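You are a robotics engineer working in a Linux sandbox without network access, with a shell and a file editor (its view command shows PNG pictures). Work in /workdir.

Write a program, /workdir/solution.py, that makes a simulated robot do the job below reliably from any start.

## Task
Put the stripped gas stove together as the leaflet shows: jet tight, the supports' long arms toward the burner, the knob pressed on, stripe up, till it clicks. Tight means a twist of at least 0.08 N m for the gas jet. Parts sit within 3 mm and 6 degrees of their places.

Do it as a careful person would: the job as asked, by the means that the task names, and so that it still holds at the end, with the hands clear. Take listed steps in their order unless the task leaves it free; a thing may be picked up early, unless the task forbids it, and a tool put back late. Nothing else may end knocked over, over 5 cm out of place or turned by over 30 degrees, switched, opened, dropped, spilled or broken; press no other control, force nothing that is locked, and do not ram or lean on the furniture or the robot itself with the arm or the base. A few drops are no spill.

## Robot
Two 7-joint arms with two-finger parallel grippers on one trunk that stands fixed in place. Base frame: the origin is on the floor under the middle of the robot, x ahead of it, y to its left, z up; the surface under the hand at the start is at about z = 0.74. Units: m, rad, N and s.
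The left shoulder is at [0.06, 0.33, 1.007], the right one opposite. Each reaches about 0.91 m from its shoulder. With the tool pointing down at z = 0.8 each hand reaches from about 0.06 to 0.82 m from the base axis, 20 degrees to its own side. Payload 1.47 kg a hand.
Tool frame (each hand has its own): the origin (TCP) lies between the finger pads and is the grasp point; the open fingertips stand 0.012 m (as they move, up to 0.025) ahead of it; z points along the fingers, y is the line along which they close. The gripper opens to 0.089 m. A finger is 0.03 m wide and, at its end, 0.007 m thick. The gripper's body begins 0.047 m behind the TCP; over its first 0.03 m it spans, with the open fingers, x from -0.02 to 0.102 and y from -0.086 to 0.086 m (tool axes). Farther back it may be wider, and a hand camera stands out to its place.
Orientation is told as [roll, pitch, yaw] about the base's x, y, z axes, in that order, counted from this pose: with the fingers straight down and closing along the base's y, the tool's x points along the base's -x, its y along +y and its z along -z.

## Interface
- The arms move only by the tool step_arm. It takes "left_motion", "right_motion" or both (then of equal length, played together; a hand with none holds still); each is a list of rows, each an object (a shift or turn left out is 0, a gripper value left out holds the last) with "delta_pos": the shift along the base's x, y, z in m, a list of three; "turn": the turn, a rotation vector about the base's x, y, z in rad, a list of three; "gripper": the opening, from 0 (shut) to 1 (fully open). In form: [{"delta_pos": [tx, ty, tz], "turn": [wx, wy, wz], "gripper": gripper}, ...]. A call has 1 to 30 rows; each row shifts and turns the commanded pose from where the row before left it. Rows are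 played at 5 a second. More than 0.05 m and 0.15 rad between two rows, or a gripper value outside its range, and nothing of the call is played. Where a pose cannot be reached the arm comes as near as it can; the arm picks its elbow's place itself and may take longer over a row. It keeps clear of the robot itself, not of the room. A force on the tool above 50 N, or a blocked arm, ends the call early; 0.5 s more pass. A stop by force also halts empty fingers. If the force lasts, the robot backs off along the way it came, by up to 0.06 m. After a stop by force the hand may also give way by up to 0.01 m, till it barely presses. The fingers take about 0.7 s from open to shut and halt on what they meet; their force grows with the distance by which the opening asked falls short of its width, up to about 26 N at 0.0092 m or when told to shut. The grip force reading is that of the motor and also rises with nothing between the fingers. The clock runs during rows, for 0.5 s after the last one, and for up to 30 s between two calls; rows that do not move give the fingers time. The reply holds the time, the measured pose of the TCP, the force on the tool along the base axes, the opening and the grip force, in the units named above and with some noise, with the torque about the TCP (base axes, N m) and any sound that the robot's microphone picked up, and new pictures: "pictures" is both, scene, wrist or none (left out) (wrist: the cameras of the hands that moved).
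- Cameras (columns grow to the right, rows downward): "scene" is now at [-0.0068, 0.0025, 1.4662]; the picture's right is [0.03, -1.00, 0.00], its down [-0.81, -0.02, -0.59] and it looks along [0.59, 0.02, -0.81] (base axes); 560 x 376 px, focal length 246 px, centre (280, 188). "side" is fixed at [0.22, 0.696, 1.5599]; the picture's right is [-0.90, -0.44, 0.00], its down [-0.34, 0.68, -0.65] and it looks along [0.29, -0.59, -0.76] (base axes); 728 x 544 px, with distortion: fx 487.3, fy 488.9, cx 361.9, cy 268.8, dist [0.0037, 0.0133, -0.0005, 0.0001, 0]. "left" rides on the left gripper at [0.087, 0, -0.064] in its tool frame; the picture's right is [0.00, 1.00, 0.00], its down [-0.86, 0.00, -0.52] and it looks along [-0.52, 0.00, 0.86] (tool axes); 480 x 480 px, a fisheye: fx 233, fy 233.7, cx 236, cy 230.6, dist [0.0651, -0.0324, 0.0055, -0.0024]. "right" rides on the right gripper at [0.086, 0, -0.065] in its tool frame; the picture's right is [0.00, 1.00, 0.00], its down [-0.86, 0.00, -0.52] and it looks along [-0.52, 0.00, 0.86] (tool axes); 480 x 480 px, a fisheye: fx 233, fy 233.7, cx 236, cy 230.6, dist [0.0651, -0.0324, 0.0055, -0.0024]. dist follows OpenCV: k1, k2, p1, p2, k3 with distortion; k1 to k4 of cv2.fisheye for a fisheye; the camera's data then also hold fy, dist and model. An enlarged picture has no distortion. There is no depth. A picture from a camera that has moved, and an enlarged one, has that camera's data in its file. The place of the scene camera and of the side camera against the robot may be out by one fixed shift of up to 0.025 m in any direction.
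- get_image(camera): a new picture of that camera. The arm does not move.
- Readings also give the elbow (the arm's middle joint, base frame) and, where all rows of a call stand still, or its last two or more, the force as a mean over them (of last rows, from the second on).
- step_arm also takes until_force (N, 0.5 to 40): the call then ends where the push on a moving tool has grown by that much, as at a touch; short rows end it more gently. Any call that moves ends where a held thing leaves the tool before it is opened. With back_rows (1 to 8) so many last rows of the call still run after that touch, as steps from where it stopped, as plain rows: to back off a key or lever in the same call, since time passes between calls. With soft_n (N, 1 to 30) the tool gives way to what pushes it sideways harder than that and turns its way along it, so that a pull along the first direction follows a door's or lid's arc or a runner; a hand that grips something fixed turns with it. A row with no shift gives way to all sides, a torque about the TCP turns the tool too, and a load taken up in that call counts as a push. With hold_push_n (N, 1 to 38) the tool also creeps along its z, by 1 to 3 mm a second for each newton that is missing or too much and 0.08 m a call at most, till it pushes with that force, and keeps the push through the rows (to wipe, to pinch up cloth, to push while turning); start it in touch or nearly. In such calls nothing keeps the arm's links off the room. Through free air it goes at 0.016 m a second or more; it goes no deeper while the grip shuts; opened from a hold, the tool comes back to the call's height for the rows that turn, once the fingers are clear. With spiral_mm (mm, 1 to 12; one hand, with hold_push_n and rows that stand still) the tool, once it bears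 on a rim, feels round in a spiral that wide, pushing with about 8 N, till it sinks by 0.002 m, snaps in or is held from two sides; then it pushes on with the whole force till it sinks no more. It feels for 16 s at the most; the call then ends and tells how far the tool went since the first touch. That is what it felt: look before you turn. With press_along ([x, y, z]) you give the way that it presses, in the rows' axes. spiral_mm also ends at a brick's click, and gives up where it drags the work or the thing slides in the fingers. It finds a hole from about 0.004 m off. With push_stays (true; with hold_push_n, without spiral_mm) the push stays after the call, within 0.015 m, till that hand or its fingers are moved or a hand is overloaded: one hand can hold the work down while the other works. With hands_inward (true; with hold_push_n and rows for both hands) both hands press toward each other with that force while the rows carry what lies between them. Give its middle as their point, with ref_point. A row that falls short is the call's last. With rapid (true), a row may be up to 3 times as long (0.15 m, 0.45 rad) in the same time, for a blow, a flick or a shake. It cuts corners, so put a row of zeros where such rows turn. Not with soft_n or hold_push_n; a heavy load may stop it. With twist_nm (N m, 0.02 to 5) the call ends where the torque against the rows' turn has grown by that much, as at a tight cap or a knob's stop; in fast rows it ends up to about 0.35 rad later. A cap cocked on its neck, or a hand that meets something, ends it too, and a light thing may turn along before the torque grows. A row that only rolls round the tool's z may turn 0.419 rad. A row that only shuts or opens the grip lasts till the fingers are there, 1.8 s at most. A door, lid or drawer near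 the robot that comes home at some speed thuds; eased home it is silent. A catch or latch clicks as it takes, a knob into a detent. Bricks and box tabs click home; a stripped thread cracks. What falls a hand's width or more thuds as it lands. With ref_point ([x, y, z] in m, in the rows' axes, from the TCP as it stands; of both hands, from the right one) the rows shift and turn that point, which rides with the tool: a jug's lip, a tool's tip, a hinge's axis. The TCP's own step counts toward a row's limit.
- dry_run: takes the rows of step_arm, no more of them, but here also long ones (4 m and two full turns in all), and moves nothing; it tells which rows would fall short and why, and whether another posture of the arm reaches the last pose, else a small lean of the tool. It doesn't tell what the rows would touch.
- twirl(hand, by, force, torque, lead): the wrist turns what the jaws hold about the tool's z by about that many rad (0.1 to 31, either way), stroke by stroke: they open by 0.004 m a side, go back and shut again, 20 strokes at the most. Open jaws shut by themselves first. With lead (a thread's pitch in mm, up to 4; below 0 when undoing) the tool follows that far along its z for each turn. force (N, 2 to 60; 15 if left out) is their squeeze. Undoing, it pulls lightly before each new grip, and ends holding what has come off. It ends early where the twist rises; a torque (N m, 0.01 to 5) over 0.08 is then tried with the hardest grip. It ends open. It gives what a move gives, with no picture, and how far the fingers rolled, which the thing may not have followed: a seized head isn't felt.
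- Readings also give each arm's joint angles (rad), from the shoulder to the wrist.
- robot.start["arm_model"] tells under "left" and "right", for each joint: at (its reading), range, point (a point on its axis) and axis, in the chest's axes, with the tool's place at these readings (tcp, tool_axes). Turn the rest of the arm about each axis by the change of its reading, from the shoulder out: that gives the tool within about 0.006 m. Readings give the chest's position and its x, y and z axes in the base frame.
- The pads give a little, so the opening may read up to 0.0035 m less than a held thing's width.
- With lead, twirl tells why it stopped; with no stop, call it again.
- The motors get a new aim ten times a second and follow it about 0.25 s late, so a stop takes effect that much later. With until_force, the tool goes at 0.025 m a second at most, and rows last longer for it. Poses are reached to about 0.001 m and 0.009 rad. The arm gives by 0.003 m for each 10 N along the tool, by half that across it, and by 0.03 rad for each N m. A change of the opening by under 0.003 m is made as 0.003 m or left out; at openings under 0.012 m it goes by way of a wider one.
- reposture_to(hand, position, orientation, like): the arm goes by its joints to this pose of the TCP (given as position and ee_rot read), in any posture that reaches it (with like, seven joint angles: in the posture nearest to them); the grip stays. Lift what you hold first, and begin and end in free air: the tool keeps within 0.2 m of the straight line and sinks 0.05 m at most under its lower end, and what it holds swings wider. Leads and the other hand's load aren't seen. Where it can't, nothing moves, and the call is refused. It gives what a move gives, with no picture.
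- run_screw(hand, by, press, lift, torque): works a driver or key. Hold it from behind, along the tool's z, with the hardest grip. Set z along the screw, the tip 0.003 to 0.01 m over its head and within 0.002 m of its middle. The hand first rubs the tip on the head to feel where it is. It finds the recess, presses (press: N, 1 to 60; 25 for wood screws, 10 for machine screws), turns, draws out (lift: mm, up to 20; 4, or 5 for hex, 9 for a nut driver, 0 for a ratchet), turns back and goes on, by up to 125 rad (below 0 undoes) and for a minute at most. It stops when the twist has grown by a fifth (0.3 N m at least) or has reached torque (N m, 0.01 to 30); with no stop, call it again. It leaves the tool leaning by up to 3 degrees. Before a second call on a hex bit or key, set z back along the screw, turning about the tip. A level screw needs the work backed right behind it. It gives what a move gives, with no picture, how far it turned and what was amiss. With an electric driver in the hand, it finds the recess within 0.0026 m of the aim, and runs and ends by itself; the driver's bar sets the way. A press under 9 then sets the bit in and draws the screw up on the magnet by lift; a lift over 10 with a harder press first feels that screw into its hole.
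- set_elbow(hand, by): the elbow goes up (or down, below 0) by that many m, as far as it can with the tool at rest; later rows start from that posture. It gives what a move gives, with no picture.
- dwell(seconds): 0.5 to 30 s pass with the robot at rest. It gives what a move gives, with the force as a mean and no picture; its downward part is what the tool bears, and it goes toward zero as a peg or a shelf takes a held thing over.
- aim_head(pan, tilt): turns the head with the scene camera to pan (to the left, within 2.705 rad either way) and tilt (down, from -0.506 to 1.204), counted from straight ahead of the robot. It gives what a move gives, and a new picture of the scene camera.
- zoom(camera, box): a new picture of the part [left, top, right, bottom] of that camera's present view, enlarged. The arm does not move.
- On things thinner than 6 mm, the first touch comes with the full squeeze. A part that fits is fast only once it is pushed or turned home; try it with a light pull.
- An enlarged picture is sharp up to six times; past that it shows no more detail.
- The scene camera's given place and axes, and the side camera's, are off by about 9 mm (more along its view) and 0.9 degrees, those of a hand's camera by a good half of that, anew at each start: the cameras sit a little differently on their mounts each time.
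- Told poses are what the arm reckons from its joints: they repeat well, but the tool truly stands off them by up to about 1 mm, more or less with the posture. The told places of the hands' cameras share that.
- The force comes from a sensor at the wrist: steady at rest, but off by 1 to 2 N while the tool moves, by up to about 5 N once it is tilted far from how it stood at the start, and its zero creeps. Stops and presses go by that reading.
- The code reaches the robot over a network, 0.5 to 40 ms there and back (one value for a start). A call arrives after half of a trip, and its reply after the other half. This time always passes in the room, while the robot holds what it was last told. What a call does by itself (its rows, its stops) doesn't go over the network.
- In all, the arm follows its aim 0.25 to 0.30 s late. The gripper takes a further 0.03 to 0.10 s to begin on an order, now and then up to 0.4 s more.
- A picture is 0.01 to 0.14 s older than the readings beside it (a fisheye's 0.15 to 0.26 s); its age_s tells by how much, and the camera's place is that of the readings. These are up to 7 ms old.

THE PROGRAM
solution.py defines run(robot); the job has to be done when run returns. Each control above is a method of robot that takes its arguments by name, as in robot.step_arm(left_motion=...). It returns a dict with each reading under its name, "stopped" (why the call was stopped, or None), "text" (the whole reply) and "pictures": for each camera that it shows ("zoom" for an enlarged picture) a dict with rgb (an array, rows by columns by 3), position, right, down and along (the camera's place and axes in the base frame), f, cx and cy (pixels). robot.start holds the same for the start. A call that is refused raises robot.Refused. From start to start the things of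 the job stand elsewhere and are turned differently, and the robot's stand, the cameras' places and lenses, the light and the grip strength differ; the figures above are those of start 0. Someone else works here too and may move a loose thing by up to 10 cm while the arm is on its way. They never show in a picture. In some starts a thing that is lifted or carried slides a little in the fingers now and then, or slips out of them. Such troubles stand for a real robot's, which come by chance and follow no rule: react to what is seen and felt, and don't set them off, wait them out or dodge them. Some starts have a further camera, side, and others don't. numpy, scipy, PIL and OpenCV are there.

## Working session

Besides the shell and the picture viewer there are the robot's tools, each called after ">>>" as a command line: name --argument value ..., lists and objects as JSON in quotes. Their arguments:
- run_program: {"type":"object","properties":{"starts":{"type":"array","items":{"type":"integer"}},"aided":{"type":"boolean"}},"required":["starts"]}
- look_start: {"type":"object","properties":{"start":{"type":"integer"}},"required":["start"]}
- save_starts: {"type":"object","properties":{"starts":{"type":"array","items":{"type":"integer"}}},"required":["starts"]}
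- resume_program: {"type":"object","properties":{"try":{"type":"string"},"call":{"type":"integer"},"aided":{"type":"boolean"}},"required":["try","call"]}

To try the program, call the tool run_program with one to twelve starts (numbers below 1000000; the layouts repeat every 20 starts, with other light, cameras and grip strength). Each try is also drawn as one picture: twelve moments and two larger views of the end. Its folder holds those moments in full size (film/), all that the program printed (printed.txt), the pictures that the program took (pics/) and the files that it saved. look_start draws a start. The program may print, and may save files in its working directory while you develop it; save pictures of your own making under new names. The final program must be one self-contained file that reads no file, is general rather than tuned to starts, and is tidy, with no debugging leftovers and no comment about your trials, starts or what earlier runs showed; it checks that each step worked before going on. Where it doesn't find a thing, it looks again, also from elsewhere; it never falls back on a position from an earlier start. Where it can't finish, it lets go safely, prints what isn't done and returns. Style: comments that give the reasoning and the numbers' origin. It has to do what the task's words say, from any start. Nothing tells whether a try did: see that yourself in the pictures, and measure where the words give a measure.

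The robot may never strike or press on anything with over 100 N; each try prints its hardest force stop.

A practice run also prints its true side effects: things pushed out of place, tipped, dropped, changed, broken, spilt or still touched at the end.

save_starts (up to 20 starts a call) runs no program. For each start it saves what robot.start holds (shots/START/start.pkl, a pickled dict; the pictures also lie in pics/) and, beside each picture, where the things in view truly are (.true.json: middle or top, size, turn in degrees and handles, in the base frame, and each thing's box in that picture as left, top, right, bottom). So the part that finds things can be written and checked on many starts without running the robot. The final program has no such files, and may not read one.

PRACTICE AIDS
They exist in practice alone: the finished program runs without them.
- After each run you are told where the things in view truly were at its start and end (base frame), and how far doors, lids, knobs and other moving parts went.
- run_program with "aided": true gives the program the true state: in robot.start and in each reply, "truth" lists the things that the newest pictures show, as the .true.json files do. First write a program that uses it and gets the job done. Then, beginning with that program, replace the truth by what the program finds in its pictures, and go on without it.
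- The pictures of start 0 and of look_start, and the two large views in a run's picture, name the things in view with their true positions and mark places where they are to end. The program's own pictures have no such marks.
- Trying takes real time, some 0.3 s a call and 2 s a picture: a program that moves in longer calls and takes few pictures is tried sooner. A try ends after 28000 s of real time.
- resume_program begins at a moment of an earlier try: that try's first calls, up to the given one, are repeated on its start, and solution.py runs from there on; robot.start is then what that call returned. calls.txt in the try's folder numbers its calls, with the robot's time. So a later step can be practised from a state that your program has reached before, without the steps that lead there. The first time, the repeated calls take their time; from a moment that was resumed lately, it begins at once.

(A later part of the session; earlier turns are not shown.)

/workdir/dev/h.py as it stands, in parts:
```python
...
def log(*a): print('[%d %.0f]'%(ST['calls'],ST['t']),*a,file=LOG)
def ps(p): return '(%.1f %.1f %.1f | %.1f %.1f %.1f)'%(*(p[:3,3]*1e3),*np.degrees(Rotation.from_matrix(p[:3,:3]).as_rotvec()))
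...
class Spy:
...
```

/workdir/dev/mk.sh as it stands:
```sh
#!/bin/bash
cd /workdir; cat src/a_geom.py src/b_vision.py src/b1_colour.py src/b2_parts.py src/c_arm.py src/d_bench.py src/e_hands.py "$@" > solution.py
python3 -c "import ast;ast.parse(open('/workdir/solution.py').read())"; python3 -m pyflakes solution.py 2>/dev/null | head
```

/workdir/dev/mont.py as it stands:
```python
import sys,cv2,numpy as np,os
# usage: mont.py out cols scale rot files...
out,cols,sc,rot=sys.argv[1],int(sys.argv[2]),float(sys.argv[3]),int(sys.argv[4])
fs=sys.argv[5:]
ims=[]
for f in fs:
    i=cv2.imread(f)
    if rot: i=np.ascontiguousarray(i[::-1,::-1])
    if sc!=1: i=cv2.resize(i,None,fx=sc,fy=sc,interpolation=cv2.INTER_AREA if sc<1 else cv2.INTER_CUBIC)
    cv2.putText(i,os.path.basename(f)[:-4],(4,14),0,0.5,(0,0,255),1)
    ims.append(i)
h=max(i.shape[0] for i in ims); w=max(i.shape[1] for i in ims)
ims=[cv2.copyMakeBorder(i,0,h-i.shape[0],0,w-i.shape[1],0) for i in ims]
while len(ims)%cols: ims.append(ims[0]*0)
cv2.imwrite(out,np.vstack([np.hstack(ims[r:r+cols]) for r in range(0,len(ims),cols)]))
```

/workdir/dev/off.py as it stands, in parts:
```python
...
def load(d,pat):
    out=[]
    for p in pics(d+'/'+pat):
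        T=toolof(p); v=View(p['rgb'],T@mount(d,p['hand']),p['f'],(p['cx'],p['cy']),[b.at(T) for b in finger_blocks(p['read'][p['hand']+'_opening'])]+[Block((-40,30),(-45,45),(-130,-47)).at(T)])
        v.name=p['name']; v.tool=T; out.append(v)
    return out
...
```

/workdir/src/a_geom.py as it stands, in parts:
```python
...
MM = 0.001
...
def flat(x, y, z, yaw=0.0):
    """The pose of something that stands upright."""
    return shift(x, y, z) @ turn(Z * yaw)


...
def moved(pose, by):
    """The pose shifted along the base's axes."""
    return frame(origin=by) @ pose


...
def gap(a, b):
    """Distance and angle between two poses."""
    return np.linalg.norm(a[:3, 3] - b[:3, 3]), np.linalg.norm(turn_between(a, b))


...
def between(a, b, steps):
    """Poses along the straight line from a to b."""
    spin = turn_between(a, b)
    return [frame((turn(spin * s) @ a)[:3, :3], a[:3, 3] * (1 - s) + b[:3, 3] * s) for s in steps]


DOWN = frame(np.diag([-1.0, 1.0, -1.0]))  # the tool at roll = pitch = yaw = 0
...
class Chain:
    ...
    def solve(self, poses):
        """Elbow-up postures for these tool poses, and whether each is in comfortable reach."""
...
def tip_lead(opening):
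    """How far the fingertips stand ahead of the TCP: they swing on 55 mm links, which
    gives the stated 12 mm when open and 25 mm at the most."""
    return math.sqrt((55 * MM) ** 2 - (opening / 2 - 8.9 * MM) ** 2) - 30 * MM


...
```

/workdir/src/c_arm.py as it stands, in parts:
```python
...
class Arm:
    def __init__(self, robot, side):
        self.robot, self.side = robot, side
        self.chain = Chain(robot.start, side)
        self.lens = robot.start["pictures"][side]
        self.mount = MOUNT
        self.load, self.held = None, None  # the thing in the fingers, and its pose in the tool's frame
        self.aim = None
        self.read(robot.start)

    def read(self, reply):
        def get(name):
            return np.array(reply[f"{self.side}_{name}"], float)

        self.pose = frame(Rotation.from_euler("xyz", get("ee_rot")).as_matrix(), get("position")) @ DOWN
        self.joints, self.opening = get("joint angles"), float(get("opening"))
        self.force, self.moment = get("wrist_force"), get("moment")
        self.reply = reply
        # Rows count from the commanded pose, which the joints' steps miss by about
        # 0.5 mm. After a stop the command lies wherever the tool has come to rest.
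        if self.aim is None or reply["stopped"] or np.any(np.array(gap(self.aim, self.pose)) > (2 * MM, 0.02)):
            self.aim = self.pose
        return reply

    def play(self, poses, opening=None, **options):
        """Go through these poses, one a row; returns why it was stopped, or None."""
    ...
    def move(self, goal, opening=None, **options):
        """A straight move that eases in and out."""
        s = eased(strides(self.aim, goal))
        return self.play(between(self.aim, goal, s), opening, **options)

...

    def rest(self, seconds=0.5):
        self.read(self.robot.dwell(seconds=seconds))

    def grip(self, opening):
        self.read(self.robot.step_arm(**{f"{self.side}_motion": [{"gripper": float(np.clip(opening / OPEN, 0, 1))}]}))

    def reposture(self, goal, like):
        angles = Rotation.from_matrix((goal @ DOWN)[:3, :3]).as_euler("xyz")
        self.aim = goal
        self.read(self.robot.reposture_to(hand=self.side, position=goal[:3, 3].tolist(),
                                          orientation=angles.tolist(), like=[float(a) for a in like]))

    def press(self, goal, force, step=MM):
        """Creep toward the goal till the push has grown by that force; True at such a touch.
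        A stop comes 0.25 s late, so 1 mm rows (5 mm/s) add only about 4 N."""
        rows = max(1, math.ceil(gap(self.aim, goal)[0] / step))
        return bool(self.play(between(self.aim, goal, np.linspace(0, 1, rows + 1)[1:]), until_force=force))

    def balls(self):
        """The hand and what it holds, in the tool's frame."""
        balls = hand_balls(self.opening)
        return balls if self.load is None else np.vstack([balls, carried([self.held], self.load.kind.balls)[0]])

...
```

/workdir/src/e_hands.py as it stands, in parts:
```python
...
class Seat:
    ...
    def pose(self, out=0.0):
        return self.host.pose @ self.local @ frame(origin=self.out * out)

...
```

View /workdir/start0/pics/000_scene.png

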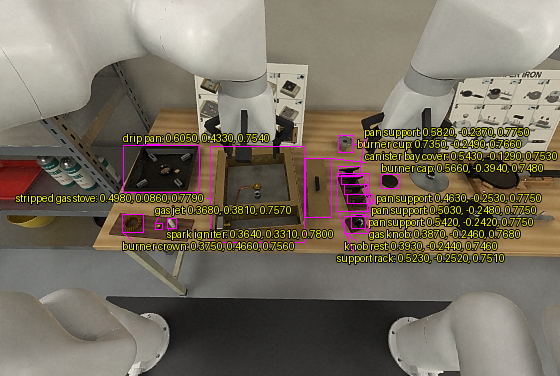

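```bash
cd /workdir; cat runs/012_start108/log.txt | cut -c1-260 | sed -n '/===== knob/,$p'; cat runs/012_start108/printed.txt | tail -20; ls runs/012_start108 | grep -v "^[fo]_"; ls runs/012_start108 | grep KNOB; tail -45 runs/012_start108/calls.txt | cut -c1-200
```

```text
[413 632] ===== knob
[416 637] travel right [ 288.4 -116.3  853.3] q [ 0.63 -0.35  0.13  2.75  0.06  0.74  0.64] err 0.7
[417 638]   grip 21.2 -> 21.1 F [ 0.4  0.7 -0.3]
[418 638]  fit 085_KNOB 0.72 (323.3 -114.5 768.1 | 0.0 -0.0 -85.7) d [0.1  0.25 0.05] T [0.309, -0.116, 0.768] y-86.0 t90 z0.749
[421 640]  fit 086_KNOB 0.61 (323.1 -114.6 768.2 | -0.0 -0.0 -85.9) d [ 0.2  -0.1   0.17] T [0.309, -0.116, 0.768] y-86.0 t90 z0.749
[423 643]   press False (6, 0.004) short [-0.28  0.48 -0.2 ] F [ 0.2  0.7 -0.2] M [-0.1   0.02  0.  ]
[424 644]   grip 0.0 -> 9.7 F [0.5 0.6 0.6]
[426 645]  fit 087_KNOB 0.61 (322.6 -114.2 768.7 | 0.2 -0.4 -85.7) d [-0.31  0.01  0.43] T [0.308, -0.115, 0.768] y-85.0 t91 z0.749
[426 645]   held knob True (34.7 -0.0 15.4 | -127.1 -127.1 0.1) open 9.7 F [0.4 0.6 0.5]
[430 651] travel right [282.   17.5 796.6] q [ 0.7   0.13  0.3   2.45 -0.08  0.57  1.06] err 1.0
[431 651]  fit 088_KNOB 0.64 (317.0 17.5 781.5 | -0.1 0.2 -90.0) d [0.26 0.01 0.28] T [0.303, 0.017, 0.781] y-89.0 t90 z0.761
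[431 651]   held knob True (35.0 -0.0 15.1 | 127.3 127.2 0.6) open 9.7 F [ 0.2  0.5 -0.5]
[433 654] step_arm {'until_force': 4} | stopped in row 9 (right hand): the force on the tool changed by as much as was asked; the commanded pose now lies on the row's line, as far along as the tool got
[433 654]   press True (4,) short [-18.72   0.43  -0.42] F [0.  0.2 0. ] M [-0.11  0.01 -0.02]
[434 655]   seated knob (-0.6 -9.0 -0.4 | 0.2 0.0 0.2) F [ 0.   0.6 -0.2]
[435 657] step_arm {'until_force': 5} | stopped in row 8 (right hand): the force on the tool changed by as much as was asked; the commanded pose now lies on the row's line, as far along as the tool got
[435 657]   press True (5, 0.0005) short [-7.5  -0.29  0.19] F [ 0.2  0.7 -0.4] M [-0.1   0.03  0.  ]
[436 658]   knob (-0.5 -8.4 -0.1 | 0.2 -0.1 0.1) F [-0.2 -1.3  0.1]
[437 660] step_arm {'until_force': 8} | stopped in row 11 (right hand): the force on the tool changed by as much as was asked; the commanded pose now lies on the row's line, as far along as the tool got
[437 660]   press True (8, 0.0005) short [-8.    0.81  0.29] F [ 0.2  0.5 -0.4] M [-0.08  0.04 -0.01]
[438 662]   knob (-0.5 -8.0 -0.0 | 0.1 -0.2 0.2) F [ 0.3  0.7 -0.4]
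[439 665]   press False (8, 0.0005) short [-1.7  -0.29 -0.01] F [-4.  -0.7  1.3] M [-0.11  0.11 -0.04]
[440 666]   knob (-0.7 -1.8 0.0 | -0.1 -0.4 0.3) F [-4.  -0.8  1.4]
[441 668]   grip 21.2 -> 21.6 F [ 0.2  0.6 -0.4]
[444 670]  fit 089_KNOB 0.25 (349.2 15.1 781.3 | 0.2 -0.2 -97.8) d [ 0.88  1.53 -0.  ] T [0.337, 0.017, 0.781] y-90.0 t90 z0.76
[444 670]   result knob (1.9 -4.1 -0.4 | 0.2 0.0 -7.8)
[446 672] travel left [ 299.9  499.7 1079.6] q [-0.94 -0.98  0.02  2.6   0.45  1.22 -1.02] err 0.5
[448 678] reposture_to {'hand': 'right'} | 
[450 680] travel right [ 299.9 -450.3 1080. ] q [-0.74 -1.13 -0.    2.67  0.36  1.22 -0.8 ] err 0.3
[452 685] reposture_to {'hand': 'left'} | 
[454 686] travel left [ 336.6  163.3 1079.7] q [ 0.75 -0.89  0.02  2.57 -0.39  1.09  0.88] err 0.4
[455 686] stripped gas stove [0.481, 0.142, 0.779] -90.0 0 [0.74, 0.818]
[455 686] spark igniter [0.487, 0.122, 0.794] -133.0 0 [0.762, 0.827]
[455 686] drip pan [0.486, 0.163, 0.807] -90.0 0 [0.793, 0.82]
[455 686] burner cup [0.487, 0.163, 0.795] 22.0 0 [0.77, 0.821]
[455 686] burner crown [0.487, 0.163, 0.823] -142.0 0 [0.815, 0.831]
[455 686] burner cap [0.487, 0.163, 0.833] -148.0 0 [0.825, 0.842]
[455 686] canister bay cover [0.487, 0.01, 0.823] -90.0 0 [0.81, 0.836]
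[455 686] pan support [0.546, 0.223, 0.823] 45.0 0 [0.796, 0.851]
[455 686] pan support [0.427, 0.223, 0.823] 135.0 0 [0.796, 0.851]
[455 686] pan support [0.427, 0.104, 0.823] -134.0 0 [0.796, 0.851]
[455 686] pan support [0.546, 0.104, 0.823] -45.0 0 [0.796, 0.851]
[455 686] gas jet [0.487, 0.163, 0.779] -6.0 0 [0.77, 0.788]
[455 686] gas knob [0.337, 0.017, 0.781] -90.0 90 [0.76, 0.802]
[455 686] upper baking plate [0.37, -0.657, 0.766] -90.0 0 [0.74, 0.791]
[455 686] heat cover [0.542, -0.5, 0.751] -90.0 0 [0.74, 0.762]
[455 686] knob rest [0.314, -0.115, 0.746] -86.0 0 [0.74, 0.753]
calls.txt
film
film.png
log.txt
pics
printed.txt
solution.py
f_011_KNOB.pkl
f_085_KNOB.pkl
f_086_KNOB.pkl
f_087_KNOB.pkl
f_088_KNOB.pkl
f_089_KNOB.pkl
o_011_KNOB_0.jpg
o_085_KNOB_0.jpg
o_086_KNOB_0.jpg
o_086_KNOB_1.jpg
o_087_KNOB_0.jpg
o_088_KNOB_0.jpg
o_089_KNOB_0.jpg
411 632.2 s dwell
412 632.2 s get_image
413 632.2 s zoom
414 634.8 s step_arm
415 635.8 s step_arm
416 636.8 s dwell
417 637.7 s step_arm
418 637.7 s zoom
419 638.6 s step_arm
420 639.6 s dwell
421 639.6 s zoom
422 640.5 s step_arm
423 643.1 s step_arm
424 644.0 s step_arm
425 645.0 s dwell
426 645.0 s zoom
427 646.2 s step_arm
428 648.2 s step_arm
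429 649.6 s step_arm
430 650.6 s dwell
431 650.6 s zoom
432 651.4 s step_arm
433 653.7 s step_arm
434 654.7 s dwell
435 656.8 s step_arm
436 657.8 s dwell
437 660.5 s step_arm
438 661.5 s dwell
439 665.2 s step_arm
440 666.2 s dwell
441 667.6 s step_arm
442 668.8 s step_arm
443 669.8 s dwell
444 669.8 s zoom
445 670.6 s step_arm
446 671.6 s dwell
447 676.2 s step_arm
448 677.8 s reposture_to
449 678.5 s step_arm
450 679.5 s dwell
451 682.5 s step_arm
452 684.8 s reposture_to
453 685.5 s step_arm
454 686.5 s dwell
455 686.5 s get_image
```

```bash
cd /workdir; ls view | head -80; ls dev
```

```text
m.png
m2.png
sc0.png
sc10.png
cal0.pkl
e1.py
e2.py
e3.py
e4.py
e5.py
e6.py
e7.py
h.py
j1.py
m1.py
m2.py
m3.py
m4.py
m5.py
m6.py
m7.py
m8.py
meas.py
mk.sh
mont.py
off.py
q5.pkl
q6.pkl
q7.pkl
t1.py
t10.py
t11.py
t12.py
t13.py
t14.py
t2.py
t3.py
t4.py
t5.py
t6.py
t7.py
t8.py
t9.py
t_ik.py
x2.py
xlib.py
```

```bash
cd /workdir/runs/012_start108; ls pics | tail -8; ls film; python3 /workdir/dev/mont.py /workdir/view/m.png 3 1 0 o_087_KNOB_0.jpg o_088_KNOB_0.jpg o_089_KNOB_0.jpg
```

```text
464_zoom.json
464_zoom.png
469_zoom.json
469_zoom.png
482_zoom.json
482_zoom.png
494_left.json
494_left.png
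00_0s.png
01_23s.png
02_40s.png
03_64s.png
04_86s.png
05_104s.png
06_266s.png
07_314s.png
08_390s.png
09_489s.png
10_578s.png
11_687s.png
```

View /workdir/view/m.png

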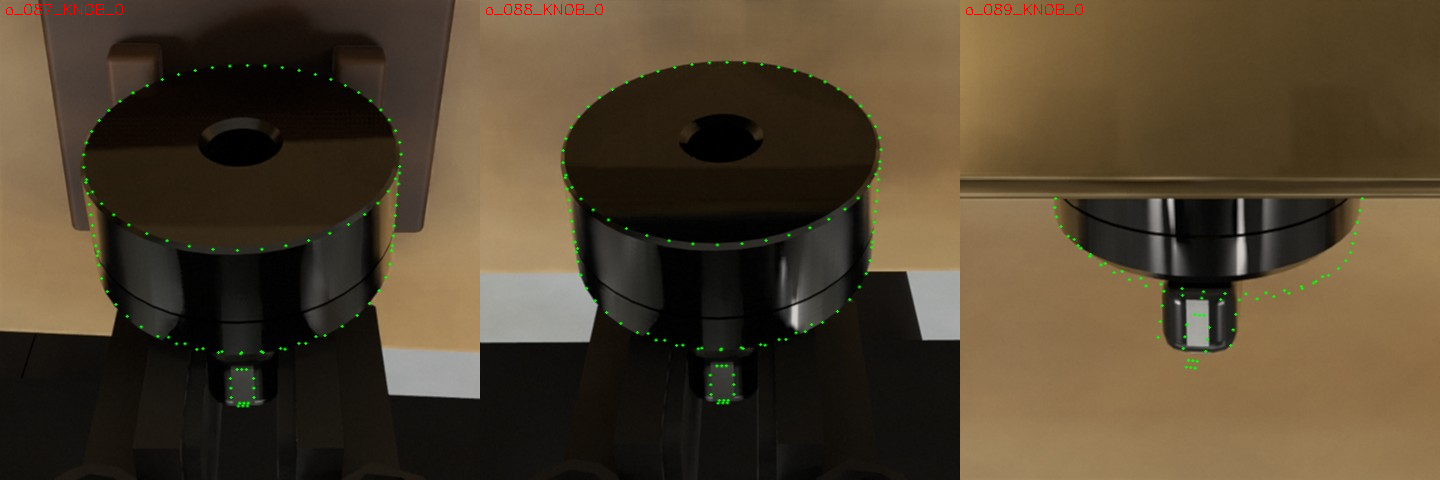

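```bash
cd /workdir; cat > dev/k1.py <<'EOF'
def job(robot):
    st0=pickle.load(open('/workdir/shots/8/start.pkl','rb'))
    log(list(robot.start.keys()))
    robot.start={**st0,**robot.start,'pictures':st0['pictures']}
    a=Arm(robot,'right'); p0=a.pose.copy(); log(ps(p0))
    a.move(moved(a.aim,X*0.004)); 
    for k in range(40):
        a.play([moved(p0,X*(0.004+0.0005*k))]); t=a.reply['text']; a.rest()
        log(k,(a.pose[:3,3]-p0[:3,3])*1e3,'F',a.force,'M',a.moment,'o %.1f'%(a.opening*1e3),[l for l in t.split('\n') if 'sound' in l or 'click' in l])
        if k%4==0:
            r=robot.get_image(camera='right'); log([(t['name'],t['centre'],t['yaw'],t['tilt']) for t in r['truth'] if t['name'] in('gas knob','stripped gas stove')])
        if a.force[0]<-28: break
    log(a.reply['text'])
EOF
dev/mk.sh dev/h.py dev/k1.py
```

```text
(no output)
```

>>> resume_program --try "012_start108" --call 432 --aided true

```text
start 108: the program crashed; ended at 651 s after 0 calls; force stops 0; side effects: ws knob is still touched; picture: runs/013_start108/film.png
truly, at the start (base frame, m): stripped gas stove middle [0.481, 0.14, 0.779], turned -90.0 degrees; spark igniter middle [0.333, 0.395, 0.78], turned -88.0 degrees; drip pan middle [0.551, 0.458, 0.754], turned -86.0 degrees; burner cup middle [0.497, -0.333, 0.766], turned -23.0 degrees; burner crown middle [0.329, 0.53, 0.756], turned -88.0 degrees; burner cap middle [0.378, -0.311, 0.748], turned 163.0 degrees; canister bay cover middle [0.521, -0.107, 0.753], turned -90.0 degrees; pan support middle [0.524, -0.204, 0.775], turned -99.0 degrees; pan support middle [0.564, -0.21, 0.775], turned -99.0 degrees; pan support middle [0.603, -0.217, 0.775], turned -99.0 degrees; pan support middle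 [0.643, -0.223, 0.775], turned -99.0 degrees; gas jet middle [0.331, 0.445, 0.757], turned -88.0 degrees; gas knob middle [0.309, -0.116, 0.768], turned -86.0 degrees; knob rest middle [0.314, -0.116, 0.746], turned -86.0 degrees; support rack middle [0.583, -0.22, 0.751], turned -99.0 degrees; heat cover middle [0.542, -0.5, 0.751], turned -90.0 degrees
truly, at the end (base frame, m): stripped gas stove middle [0.48, 0.142, 0.779], turned -90.0 degrees; spark igniter middle [0.487, 0.122, 0.794], turned -133.0 degrees; drip pan middle [0.486, 0.163, 0.807], turned -90.0 degrees; burner cup middle [0.487, 0.163, 0.795], turned 22.0 degrees; burner crown middle [0.487, 0.163, 0.823], turned -142.0 degrees; burner cap middle [0.487, 0.163, 0.833], turned -148.0 degrees; canister bay cover middle [0.487, 0.01, 0.823], turned -90.0 degrees; pan support middle [0.546, 0.222, 0.823], turned 45.0 degrees; pan support middle [0.427, 0.223, 0.823], turned 135.0 degrees; pan support middle [0.427, 0.104, 0.823], turned -134.0 degrees; pan support middle [0.546, 0.104, 0.823], turned -45.0 degrees; gas jet middle [0.487, 0.163, 0.779], turned -6.0 degrees; gas knob middle [0.324, 0.017, 0.781], turned -89.0 degrees; knob rest middle [0.314, -0.115, 0.746], turned -86.0 degrees; burner parts board middle [0.331, 0.47, 0.753], turned -88.0 degrees; support rack middle [0.58, -0.22, 0.751], turned -99.0 degrees
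Traceback (most recent call last):
KeyError: 'run'
```

```bash
cd /workdir; tail -3 dev/h.py | cut -c1-100; head -5 dev/j1.py | cut -c1-100; cat >> dev/h.py <<'EOF'
def run(robot):
    robot=Spy(robot)
    try: job(robot)
    except Exception: log(traceback.format_exc()); print(traceback.format_exc()[-300:])
EOF
dev/mk.sh dev/h.py dev/k1.py; grep -c "def run" solution.py
```

```text
spy(Arm,'press',lambda a,r,g,*x,**k:log('  press',r,x,'short',(a.pose[:3,3]-g[:3,3])*1e3,'F',a.force
spy(Arm,'grip',lambda a,r,o:log('  grip %.1f -> %.1f'%(o*1e3,a.opening*1e3),'F',a.force))
spy(Bench,'travel',lambda s,r,a,g:log('travel',a.side,a.pose[:3,3]*1e3,'q',a.joints,'err %.1f'%(gap(
def run(robot):
    robot=Spy(robot)
    try: job(robot)
    except Exception: log(traceback.format_exc()); print(traceback.format_exc()[-300:])
def job(robot):
1
```

>>> resume_program --try "012_start108" --call 432 --aided true

```text
start 108: the program ran to its end; ended at 722 s after 91 calls; force stops 0; side effects: ws knob is still touched; picture: runs/014_start108/film.png
truly, at the start (base frame, m): stripped gas stove middle [0.481, 0.14, 0.779], turned -90.0 degrees; spark igniter middle [0.333, 0.395, 0.78], turned -88.0 degrees; drip pan middle [0.551, 0.458, 0.754], turned -86.0 degrees; burner cup middle [0.497, -0.333, 0.766], turned -23.0 degrees; burner crown middle [0.329, 0.53, 0.756], turned -88.0 degrees; burner cap middle [0.378, -0.311, 0.748], turned 163.0 degrees; canister bay cover middle [0.521, -0.107, 0.753], turned -90.0 degrees; pan support middle [0.524, -0.204, 0.775], turned -99.0 degrees; pan support middle [0.564, -0.21, 0.775], turned -99.0 degrees; pan support middle [0.603, -0.217, 0.775], turned -99.0 degrees; pan support middle [0.643, -0.223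, 0.775], turned -99.0 degrees; gas jet middle [0.331, 0.445, 0.757], turned -88.0 degrees; gas knob middle [0.309, -0.116, 0.768], turned -86.0 degrees; knob rest middle [0.314, -0.116, 0.746], turned -86.0 degrees; support rack middle [0.583, -0.22, 0.751], turned -99.0 degrees; heat cover middle [0.542, -0.5, 0.751], turned -90.0 degrees
truly, at the end (base frame, m): stripped gas stove middle [0.487, 0.145, 0.779], turned -88.0 degrees; drip pan middle [0.492, 0.166, 0.807], turned -88.0 degrees; burner cup middle [0.492, 0.167, 0.795], turned 23.0 degrees; burner crown middle [0.492, 0.166, 0.823], turned -140.0 degrees; burner cap middle [0.493, 0.167, 0.833], turned -147.0 degrees; canister bay cover middle [0.496, 0.014, 0.823], turned -89.0 degrees; pan support middle [0.55, 0.227, 0.823], turned 47.0 degrees; pan support middle [0.431, 0.224, 0.823], turned 137.0 degrees; pan support middle [0.434, 0.106, 0.823], turned -132.0 degrees; pan support middle [0.553, 0.109, 0.823], turned -44.0 degrees; gas knob middle [0.348, 0.016, 0.781], turned -90.0 degrees; knob rest middle [0.314, -0.115, 0.746], turned -86.0 degrees; burner parts board middle [0.331, 0.47, 0.753], turned -88.0 degrees; support rack middle [0.58, -0.22, 0.751], turned -99.0 degrees
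```

```bash
cd /workdir; cut -c1-220 runs/014_start108/log.txt
```

```text
[0 0] ['stopped', 'text', 'time', 'left_position', 'left_ee_rot', 'left_wrist_force', 'left_moment', 'left_opening', 'left_gripper_force', 'left_joint angles', 'left_elbow', 'right_position', 'right_ee_rot', 'right_wrist
[0 0] (303.3 17.1 796.3 | 179.8 0.3 0.9)
[3 654] 0 [3.6 0.6 0. ] F [ 0.2  0.6 -0.5] M [-0.1   0.01  0.  ] o 9.7 []
[4 654] [('stripped gas stove', [0.48, 0.142, 0.779], -90.0, 0), ('gas knob', [0.328, 0.018, 0.781], -89.0, 91)]
[6 656] 1 [3.7 0.5 0. ] F [ 0.2  0.5 -0.5] M [-0.09  0.02  0.  ] o 9.7 []
[8 657] 2 [ 4.5  0.9 -0.1] F [ 0.1  0.6 -0.5] M [-0.09  0.02  0.  ] o 9.7 []
[10 659] 3 [ 4.5  0.9 -0.1] F [ 0.3  0.5 -0.5] M [-0.09  0.04  0.  ] o 9.7 []
[12 661] 4 [ 5.7  0.  -0.3] F [ 0.3  0.6 -0.5] M [-0.1   0.05  0.  ] o 9.7 []
[13 661] [('stripped gas stove', [0.48, 0.142, 0.779], -90.0, 0), ('gas knob', [0.33, 0.017, 0.781], -89.0, 91)]
[15 663] 5 [ 5.7  0.  -0.3] F [ 0.2  0.6 -0.6] M [-0.09  0.04  0.  ] o 9.7 []
[17 664] 6 [ 6.4 -0.2  0. ] F [-1.  -0.1  0. ] M [-0.1   0.04 -0.03] o 9.7 []
[19 666] 7 [ 6.6 -0.3  0.2] F [-2.1 -0.5  0.5] M [-0.1   0.02 -0.04] o 9.7 []
[21 668] 8 [ 6.7 -0.3  0.2] F [-2.1 -0.4  0.5] M [-0.11  0.01 -0.04] o 9.7 []
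[22 668] [('stripped gas stove', [0.48, 0.142, 0.779], -90.0, 0), ('gas knob', [0.331, 0.017, 0.781], -90.0, 91)]
[24 670] 9 [ 8.  -0.1  0.3] F [ 0.4  0.2 -0.4] M [-0.12  0.02 -0.01] o 9.7 []
[26 672] 10 [9.1 0.1 0.2] F [ 0.3  0.1 -0.4] M [-0.12  0.04 -0.02] o 9.7 []
[28 673] 11 [9.1 0.1 0.2] F [ 0.3  0.  -0.4] M [-0.1   0.02 -0.02] o 9.7 []
[30 675] 12 [9.1 0.1 0.2] F [ 0.3  0.1 -0.4] M [-0.1   0.03 -0.02] o 9.7 []
[31 675] [('stripped gas stove', [0.48, 0.142, 0.779], -90.0, 0), ('gas knob', [0.333, 0.017, 0.781], -90.0, 91)]
[33 677] 13 [10.   0.3  0.4] F [ 0.3 -0.1 -0.4] M [-0.1   0.04 -0.02] o 9.7 []
[35 678] 14 [10.   0.3  0.4] F [ 0.4  0.  -0.3] M [-0.1   0.05 -0.02] o 9.7 []
[37 680] 15 [11.2  0.1  0.5] F [ 0.4  0.  -0.2] M [-0.13  0.03 -0.02] o 9.7 []
[39 682] 16 [11.1  0.1  0.5] F [ 0.2 -0.1 -0.1] M [-0.1   0.01 -0.02] o 9.7 []
[40 682] [('stripped gas stove', [0.48, 0.142, 0.779], -90.0, 0), ('gas knob', [0.335, 0.017, 0.781], -90.0, 91)]
[42 684] 17 [12.   0.2  0.6] F [ 0.4 -0.1 -0.2] M [-0.11  0.04 -0.02] o 9.7 []
[44 686] 18 [12.   0.2  0.6] F [ 0.3 -0.1 -0.1] M [-0.11  0.05 -0.01] o 9.7 []
[46 687] 19 [12.8  0.1  0.5] F [-1.2 -0.1 -0.1] M [-0.11  0.07 -0.02] o 9.7 []
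[48 689] 20 [12.9  0.1  0.5] F [-2.3 -0.3  0.3] M [-0.11  0.1  -0.02] o 9.7 []
[49 689] [('stripped gas stove', [0.48, 0.142, 0.779], -90.0, 0), ('gas knob', [0.337, 0.017, 0.781], -90.0, 91)]
[51 691] 21 [12.9  0.1  0.5] F [-2.2 -0.3  0.4] M [-0.12  0.1  -0.03] o 9.7 []
[53 693] 22 [13.   0.1  0.5] F [-4.2 -0.8  1.3] M [-0.13  0.11 -0.05] o 9.7 []
[55 694] 23 [13.1  0.1  0.4] F [-8.4 -2.8  5.1] M [-0.15  0.08 -0.12] o 9.7 []
[57 696] 24 [13.5  0.   0.2] F [-13.6  -2.8   6.9] M [-0.16  0.1  -0.12] o 9.7 []
[58 696] [('stripped gas stove', [0.481, 0.142, 0.779], -90.0, 0), ('gas knob', [0.337, 0.017, 0.781], -90.0, 91)]
[60 698] 25 [16.2 -0.1 -0.2] F [-15.1  -3.2   7.7] M [-0.15  0.12 -0.1 ] o 9.7 []
[62 700] 26 [16.4 -0.2 -0.2] F [-14.7  -3.2   7.4] M [-0.14  0.13 -0.11] o 9.7 []
[64 701] 27 [16.9 -0.3 -0.5] F [-15.1  -3.2   7.8] M [-0.14  0.12 -0.1 ] o 9.7 []
[66 703] 28 [17.3 -0.4 -0.3] F [-15.3  -3.2   7.8] M [-0.13  0.11 -0.1 ] o 9.7 []
[67 703] [('stripped gas stove', [0.482, 0.143, 0.779], -90.0, 0), ('gas knob', [0.341, 0.016, 0.781], -90.0, 92)]
[69 705] 29 [17.7 -0.4 -0.3] F [-15.2  -3.2   7.8] M [-0.13  0.12 -0.1 ] o 9.7 []
[71 707] 30 [17.9 -0.3 -0.7] F [-15.3  -4.8   8.3] M [-0.13  0.12 -0.15] o 9.7 []
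[72 707] step_arm {} | heard: snap
[73 708] 31 [19.1 -0.5 -0.4] F [-15.3  -5.2   8.7] M [-0.16  0.34 -0.09] o 9.7 []
[75 710] 32 [19.3 -0.6 -0.4] F [-15.4  -4.9   8.5] M [-0.17  0.3  -0.12] o 9.7 []
[76 710] [('stripped gas stove', [0.483, 0.143, 0.779], -89.0, 0), ('gas knob', [0.343, 0.016, 0.781], -90.0, 93)]
[78 712] 33 [20.  -0.7 -0.4] F [-15.7  -4.8   8.3] M [-0.17  0.32 -0.07] o 9.7 []
[80 714] 34 [20.3 -0.7 -0.4] F [-15.7  -5.2   8.6] M [-0.17  0.38 -0.1 ] o 9.7 []
[82 715] 35 [20.4 -0.5 -0.5] F [-15.7  -5.1   8.7] M [-0.19  0.37 -0.08] o 9.7 []
[84 717] 36 [23.3 -0.8 -0.6] F [-12.4  -4.7   7.1] M [-0.17  0.34 -0.06] o 9.7 []
[85 717] [('stripped gas stove', [0.486, 0.145, 0.779], -89.0, 0), ('gas knob', [0.346, 0.016, 0.781], -90.0, 93)]
[87 719] 37 [23.3 -0.9 -0.6] F [-14.2  -4.5   7.4] M [-0.16  0.25 -0.09] o 9.7 []
[89 721] 38 [23.4 -0.8 -0.6] F [-14.4  -4.7   7.6] M [-0.14  0.32 -0.04] o 9.7 []
[91 722] 39 [25.  -0.7 -0.5] F [-12.6  -4.8   7. ] M [-0.17  0.36  0.01] o 9.7 []
[91 722] time: 722.4
left_position: [0.2996, 0.4997, 1.0799]
left_ee_rot: [-0.005, 0.52, 3.139]
left_wrist_force: [-0.2, -0.1, 0.0]
left_mean force: [-0.19, -0.17, -0.05]
left_moment: [0.02, -0.03, 0.0]
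left_opening: 0.0181
left_gripper_force: 0.0
left_joint angles: [-0.939, -0.976, 0.019, 2.601, 0.452, 1.216, -1.021]
left_elbow: [-0.0649, 0.1572, 1.215]
right_position: [0.3283, 0.0164, 0.7958]
right_ee_rot: [0.005, 0.002, -3.138]
right_wrist_force: [-12.6, -4.8, 7.0]
right_mean force: [-12.59, -4.82, 7.1]
right_moment: [-0.17, 0.36, 0.01]
right_opening: 0.0097
right_gripper_force: 25.2
right_joint angles: [0.646, 0.202, 0.262, 2.356, -0.099, 0.595, 0.983]
right_elbow: [0.1381, -0.254, 1.284]
chest position: [-0.0003, 0.0, 1.0071]
chest axes: [[1.0, 0.0, 0.0004], [0.0, 1.0, 0.0001], [-0.0004, -0.0001, 1.0]]
head pan, tilt: [0.145, 0.979]
```

```bash
cd /workdir; cat > dev/k2.py <<'EOF'
def job(robot):
    st0=pickle.load(open('/workdir/shots/8/start.pkl','rb'))
    robot.start={**st0,**robot.start,'pictures':st0['pictures']}
    a=Arm(robot,'right'); L=Arm(robot,'left'); p0=a.pose.copy(); log(ps(p0))
    def tr(w):
        r=robot.get_image(camera='right'); log(w,(a.pose[:3,3]-p0[:3,3])*1e3,'F',a.force,'M',a.moment,[(t['name'][-6:],t['centre'],t['yaw'],t['tilt']) for t in r['truth'] if t['name'] in('gas knob','stripped gas stove','canister bay cover')])
    g=flat(.566,.0105,.82+tip_lead(0)+0.004,math.pi*1.25)@DOWN
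    q,ok=L.chain.solve([moved(g,Z*.15),g]); log(q,ok)
    L.grip(0); L.reposture(moved(g,Z*.15),q[0]); L.move(g); log(L.pose[:3,3],L.reply['stopped'])
    L.play([L.aim]*10,hold_push_n=25,push_stays=True); log('hold',L.pose[:3,3],L.force,L.moment)
    a.move(moved(a.aim,X*0.004)); tr('near')
    a.play([a.aim]*3,hold_push_n=24,spiral_mm=3,press_along=[1,0,0]); L.read(a.reply); log(L.force); tr('pushed')
    a.rest(); tr('rest')
    a.grip(0.021); tr('open'); a.move(moved(a.aim,-X*0.004)); tr('back')
    a.move(moved(a.aim,Z*0.06)); L.read(a.reply); L.move(moved(L.aim,Z*.05)); tr('up')
EOF
dev/mk.sh dev/h.py dev/k2.py
```

```text
(no output)
```

>>> resume_program --try "012_start108" --call 432 --aided true

```text
start 108: the program ran to its end; ended at 684 s after 17 calls; force stops 0; side effects: none; picture: runs/015_start108/film.png
truly, at the start (base frame, m): stripped gas stove middle [0.481, 0.14, 0.779], turned -90.0 degrees; spark igniter middle [0.333, 0.395, 0.78], turned -88.0 degrees; drip pan middle [0.551, 0.458, 0.754], turned -86.0 degrees; burner cup middle [0.497, -0.333, 0.766], turned -23.0 degrees; burner crown middle [0.329, 0.53, 0.756], turned -88.0 degrees; burner cap middle [0.378, -0.311, 0.748], turned 163.0 degrees; canister bay cover middle [0.521, -0.107, 0.753], turned -90.0 degrees; pan support middle [0.524, -0.204, 0.775], turned -99.0 degrees; pan support middle [0.564, -0.21, 0.775], turned -99.0 degrees; pan support middle [0.603, -0.217, 0.775], turned -99.0 degrees; pan support middle [0.643, -0.223, 0.775], turned -99.0 degrees; gas jet middle [0.331, 0.445, 0.757], turned -88.0 degrees; gas knob middle [0.309, -0.116, 0.768], turned -86.0 degrees; knob rest middle [0.314, -0.116, 0.746], turned -86.0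 degrees; support rack middle [0.583, -0.22, 0.751], turned -99.0 degrees; heat cover middle [0.542, -0.5, 0.751], turned -90.0 degrees
truly, at the end (base frame, m): stripped gas stove middle [0.481, 0.141, 0.779], turned -90.0 degrees; spark igniter middle [0.488, 0.121, 0.794], turned -132.0 degrees; drip pan middle [0.487, 0.162, 0.807], turned -90.0 degrees; burner cup middle [0.487, 0.162, 0.795], turned 22.0 degrees; burner crown middle [0.487, 0.162, 0.823], turned -141.0 degrees; burner cap middle [0.488, 0.162, 0.833], turned -148.0 degrees; canister bay cover middle [0.489, 0.008, 0.823], turned -90.0 degrees; pan support middle [0.546, 0.222, 0.823], turned 45.0 degrees; pan support middle [0.427, 0.221, 0.823], turned 136.0 degrees; pan support middle [0.428, 0.103, 0.823], turned -134.0 degrees; pan support middle [0.547, 0.103, 0.823], turned -45.0 degrees; gas knob middle [0.338, 0.014, 0.781], turned -90.0 degrees; knob rest middle [0.314, -0.115, 0.746], turned -86.0 degrees; support rack middle [0.58, -0.22, 0.751], turned -99.0 degrees; leaflet middle [0.787, 0.172, 0.873], turned -90.0 degrees
```

```bash
cd /workdir; cut -c1-420 runs/015_start108/log.txt
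```

```text
[0 0] (303.3 17.1 796.3 | 179.8 0.3 0.9)
[0 0] [[ 0.56  0.44 -0.    1.37 -0.    1.33  1.35]
 [ 0.56  0.55 -0.    1.64 -0.    0.96  1.35]] [ True  True]
[1 652]   grip 0.0 -> 0.0 F [-0.3 -0.2  0. ]
[2 656] reposture_to {'hand': 'left'} | 
[3 658] [0.57 0.01 0.85] None
[4 660] hold [0.57 0.01 0.85] [-10.6   6.4  24.6] [ 0.18  0.23 -0.02]
[6 661] near [3.1 0.6 0.3] F [ 0.3  0.6 -0.5] M [-0.09  0.03  0.  ] [(' stove', [0.481, 0.142, 0.779], -90.0, 0), (' cover', [0.487, 0.01, 0.823], -90.0, 0), ('s knob', [0.327, 0.018, 0.781], -89.0, 91)]
[7 679] step_arm {'hold_push_n': 24, 'spiral_mm': 3} | the right tool went since the first touch: [0.0018, -0.0031, -0.0004]
[7 679] [-5.5  3.1 24.1]
[8 679] pushed [14.8 -2.9  0. ] F [-8.6  6.6  7.8] M [0.   0.02 0.13] [(' stove', [0.481, 0.141, 0.779], -90.0, 0), (' cover', [0.489, 0.008, 0.823], -90.0, 0), ('s knob', [0.339, 0.014, 0.781], -89.0, 91)]
[10 680] rest [14.9 -2.9  0. ] F [-8.8  6.4  8. ] M [0.   0.   0.12] [(' stove', [0.481, 0.141, 0.779], -90.0, 0), (' cover', [0.489, 0.008, 0.823], -90.0, 0), ('s knob', [0.339, 0.014, 0.781], -89.0, 91)]
[11 682]   grip 21.0 -> 20.4 F [ 0.3  0.7 -0.2]
[12 682] open [14.8 -2.9  0.3] F [ 0.3  0.7 -0.2] M [-0.1   0.05  0.  ] [(' stove', [0.481, 0.141, 0.779], -90.0, 0), (' cover', [0.489, 0.008, 0.823], -90.0, 0), ('s knob', [0.339, 0.014, 0.781], -90.0, 90)]
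[14 682] back [14.  -8.9 -4.9] F [-0.1  1.5  0. ] M [-0.09  0.04  0.02] [(' stove', [0.481, 0.141, 0.779], -90.0, 0), (' cover', [0.489, 0.008, 0.823], -90.0, 0), ('s knob', [0.338, 0.014, 0.781], -87.0, 90)]
[17 684] up [13.7 -8.9 55.7] F [ 0.4  0.6 -0.5] M [-0.09  0.05  0.  ] [(' stove', [0.481, 0.141, 0.779], -90.0, 0), (' cover', [0.489, 0.008, 0.823], -90.0, 0), ('s knob', [0.338, 0.014, 0.781], -90.0, 90)]
```

```bash
cd /workdir; python3 - <<'EOF'
import re
s=open('src/c_arm.py').read()
s=s.replace('''        self.reply = reply
        # Rows count from the commanded pose, which the joints' steps miss by about
        # 0.5 mm. After a stop the command lies wherever the tool has come to rest.
        if self.aim is None or reply["stopped"] or np.any(np.array(gap(self.aim, self.pose)) > (2 * MM, 0.02)):
            self.aim = self.pose
        return reply
''','''        self.reply = reply
        self.heard += [row for row in reply["text"].splitlines() if row.startswith("heard")]
        # Rows count from the commanded pose. After a stop that lies where the tool has come to rest.
        if self.aim is None or reply["stopped"]:
            self.aim = self.pose
        return reply
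''')
s=s.replace('''        self.aim = None
        self.read(robot.start)''','''        self.aim, self.heard = None, []
        self.read(robot.start)''')
s=s.replace('''    def rest(self, seconds=0.5):
        self.read(self.robot.dwell(seconds=seconds))
''','''    def rest(self):
        self.read(self.robot.dwell(seconds=0.5))

    def settle(self):
        """Come to rest in free air. The joints' steps miss the aim by about 0.5 mm at random;
        going half way toward each reading keeps a lasting error from building up."""
        self.rest()
        self.aim, self.zero = between(self.aim, self.pose, [0.5])[0], self.force
''')
s=s.replace('''    def balls(self):''','''    def lean(self, push):
        """One step toward pushing with that force, and with none across it; returns what is still missing.
        The arm gives 0.15 to 0.3 mm a newton, so 0.12 mm a newton can't overshoot."""
        self.play([moved(self.aim, 0.12 * MM * (push + self.force - self.zero))])
        self.rest()
        return np.linalg.norm(push + self.force - self.zero)

    def balls(self):''')
open('src/c_arm.py','w').write(s)
EOF
cat > dev/k2.py <<'EOF'
def job(robot):
    st0=pickle.load(open('/workdir/shots/8/start.pkl','rb'))
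    robot.start={**st0,**robot.start,'pictures':st0['pictures']}
    a=Arm(robot,'right'); L=Arm(robot,'left'); p0=a.pose.copy(); log(ps(p0))
    def tr(w):
        r=robot.get_image(camera='right'); log(w,(a.pose[:3,3]-p0[:3,3])*1e3,'F',a.force,'M',a.moment,[(t['name'][-6:],t['centre'],t['yaw'],t['tilt']) for t in r['truth'] if t['name'] in('gas knob','stripped gas stove','canister bay cover')])
    g=flat(.566,.0105,.82+tip_lead(0)+0.004,math.pi*1.25)@DOWN
    q,ok=L.chain.solve([moved(g,Z*.15),g]); log(q,ok)
    L.grip(0); L.reposture(moved(g,Z*.15),q[0]); L.move(g); L.settle()
    L.press(moved(g,-Z*0.01),4)
    for k in range(8):
        m=L.lean(-22*Z-6*X); log('hold',L.pose[:3,3]*1e3,L.force,L.moment,m)
        if m<4: break
    a.settle(); a.move(moved(a.aim,X*0.004)); tr('near')
    a.press(moved(a.aim,X*0.012),4)
    for k in range(14):
        m=a.lean(X*min(28,8+3*k)); L.read(a.reply); tr('push'); log('     L',L.force)
        if a.heard: log(list(a.reply.keys())); break
    for k in range(6):
        m=a.lean(-X*5); tr('pull')
        if m<2: break
    a.grip(0.021); tr('open')
    a.move(moved(a.aim,Z*0.06)); L.read(a.reply); L.move(moved(L.aim,Z*.05)); tr('up')
EOF
dev/mk.sh dev/h.py dev/k2.py
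```

```text
(no output)
```

>>> resume_program --try "012_start108" --call 432 --aided true

```text
start 108: the program ran to its end; ended at 718 s after 90 calls; force stops 0; side effects: none; picture: runs/016_start108/film.png
truly, at the start (base frame, m): stripped gas stove middle [0.481, 0.14, 0.779], turned -90.0 degrees; spark igniter middle [0.333, 0.395, 0.78], turned -88.0 degrees; drip pan middle [0.551, 0.458, 0.754], turned -86.0 degrees; burner cup middle [0.497, -0.333, 0.766], turned -23.0 degrees; burner crown middle [0.329, 0.53, 0.756], turned -88.0 degrees; burner cap middle [0.378, -0.311, 0.748], turned 163.0 degrees; canister bay cover middle [0.521, -0.107, 0.753], turned -90.0 degrees; pan support middle [0.524, -0.204, 0.775], turned -99.0 degrees; pan support middle [0.564, -0.21, 0.775], turned -99.0 degrees; pan support middle [0.603, -0.217, 0.775], turned -99.0 degrees; pan support middle [0.643, -0.223, 0.775], turned -99.0 degrees; gas jet middle [0.331, 0.445, 0.757], turned -88.0 degrees; gas knob middle [0.309, -0.116, 0.768], turned -86.0 degrees; knob rest middle [0.314, -0.116, 0.746], turned -86.0 degrees; support rack middle [0.583, -0.22, 0.751], turned -99.0 degrees; heat cover middle [0.542, -0.5, 0.751], turned -90.0 degrees
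truly, at the end (base frame, m): stripped gas stove middle [0.491, 0.144, 0.779], turned -87.0 degrees; spark igniter middle [0.498, 0.124, 0.794], turned -130.0 degrees; drip pan middle [0.494, 0.164, 0.807], turned -87.0 degrees; burner cup middle [0.496, 0.166, 0.795], turned 24.0 degrees; burner crown middle [0.496, 0.166, 0.823], turned -139.0 degrees; burner cap middle [0.496, 0.166, 0.833], turned -146.0 degrees; canister bay cover middle [0.502, 0.012, 0.823], turned -88.0 degrees; pan support middle [0.551, 0.227, 0.823], turned 48.0 degrees; pan support middle [0.433, 0.221, 0.823], turned 138.0 degrees; pan support middle [0.438, 0.103, 0.823], turned -132.0 degrees; pan support middle [0.556, 0.108, 0.823], turned -44.0 degrees; gas knob middle [0.352, 0.012, 0.781], turned -87.0 degrees; knob rest middle [0.314, -0.115, 0.746], turned -86.0 degrees; support rack middle [0.58, -0.22, 0.751], turned -99.0 degrees; leaflet middle [0.787, 0.172, 0.873], turned -90.0 degrees
```

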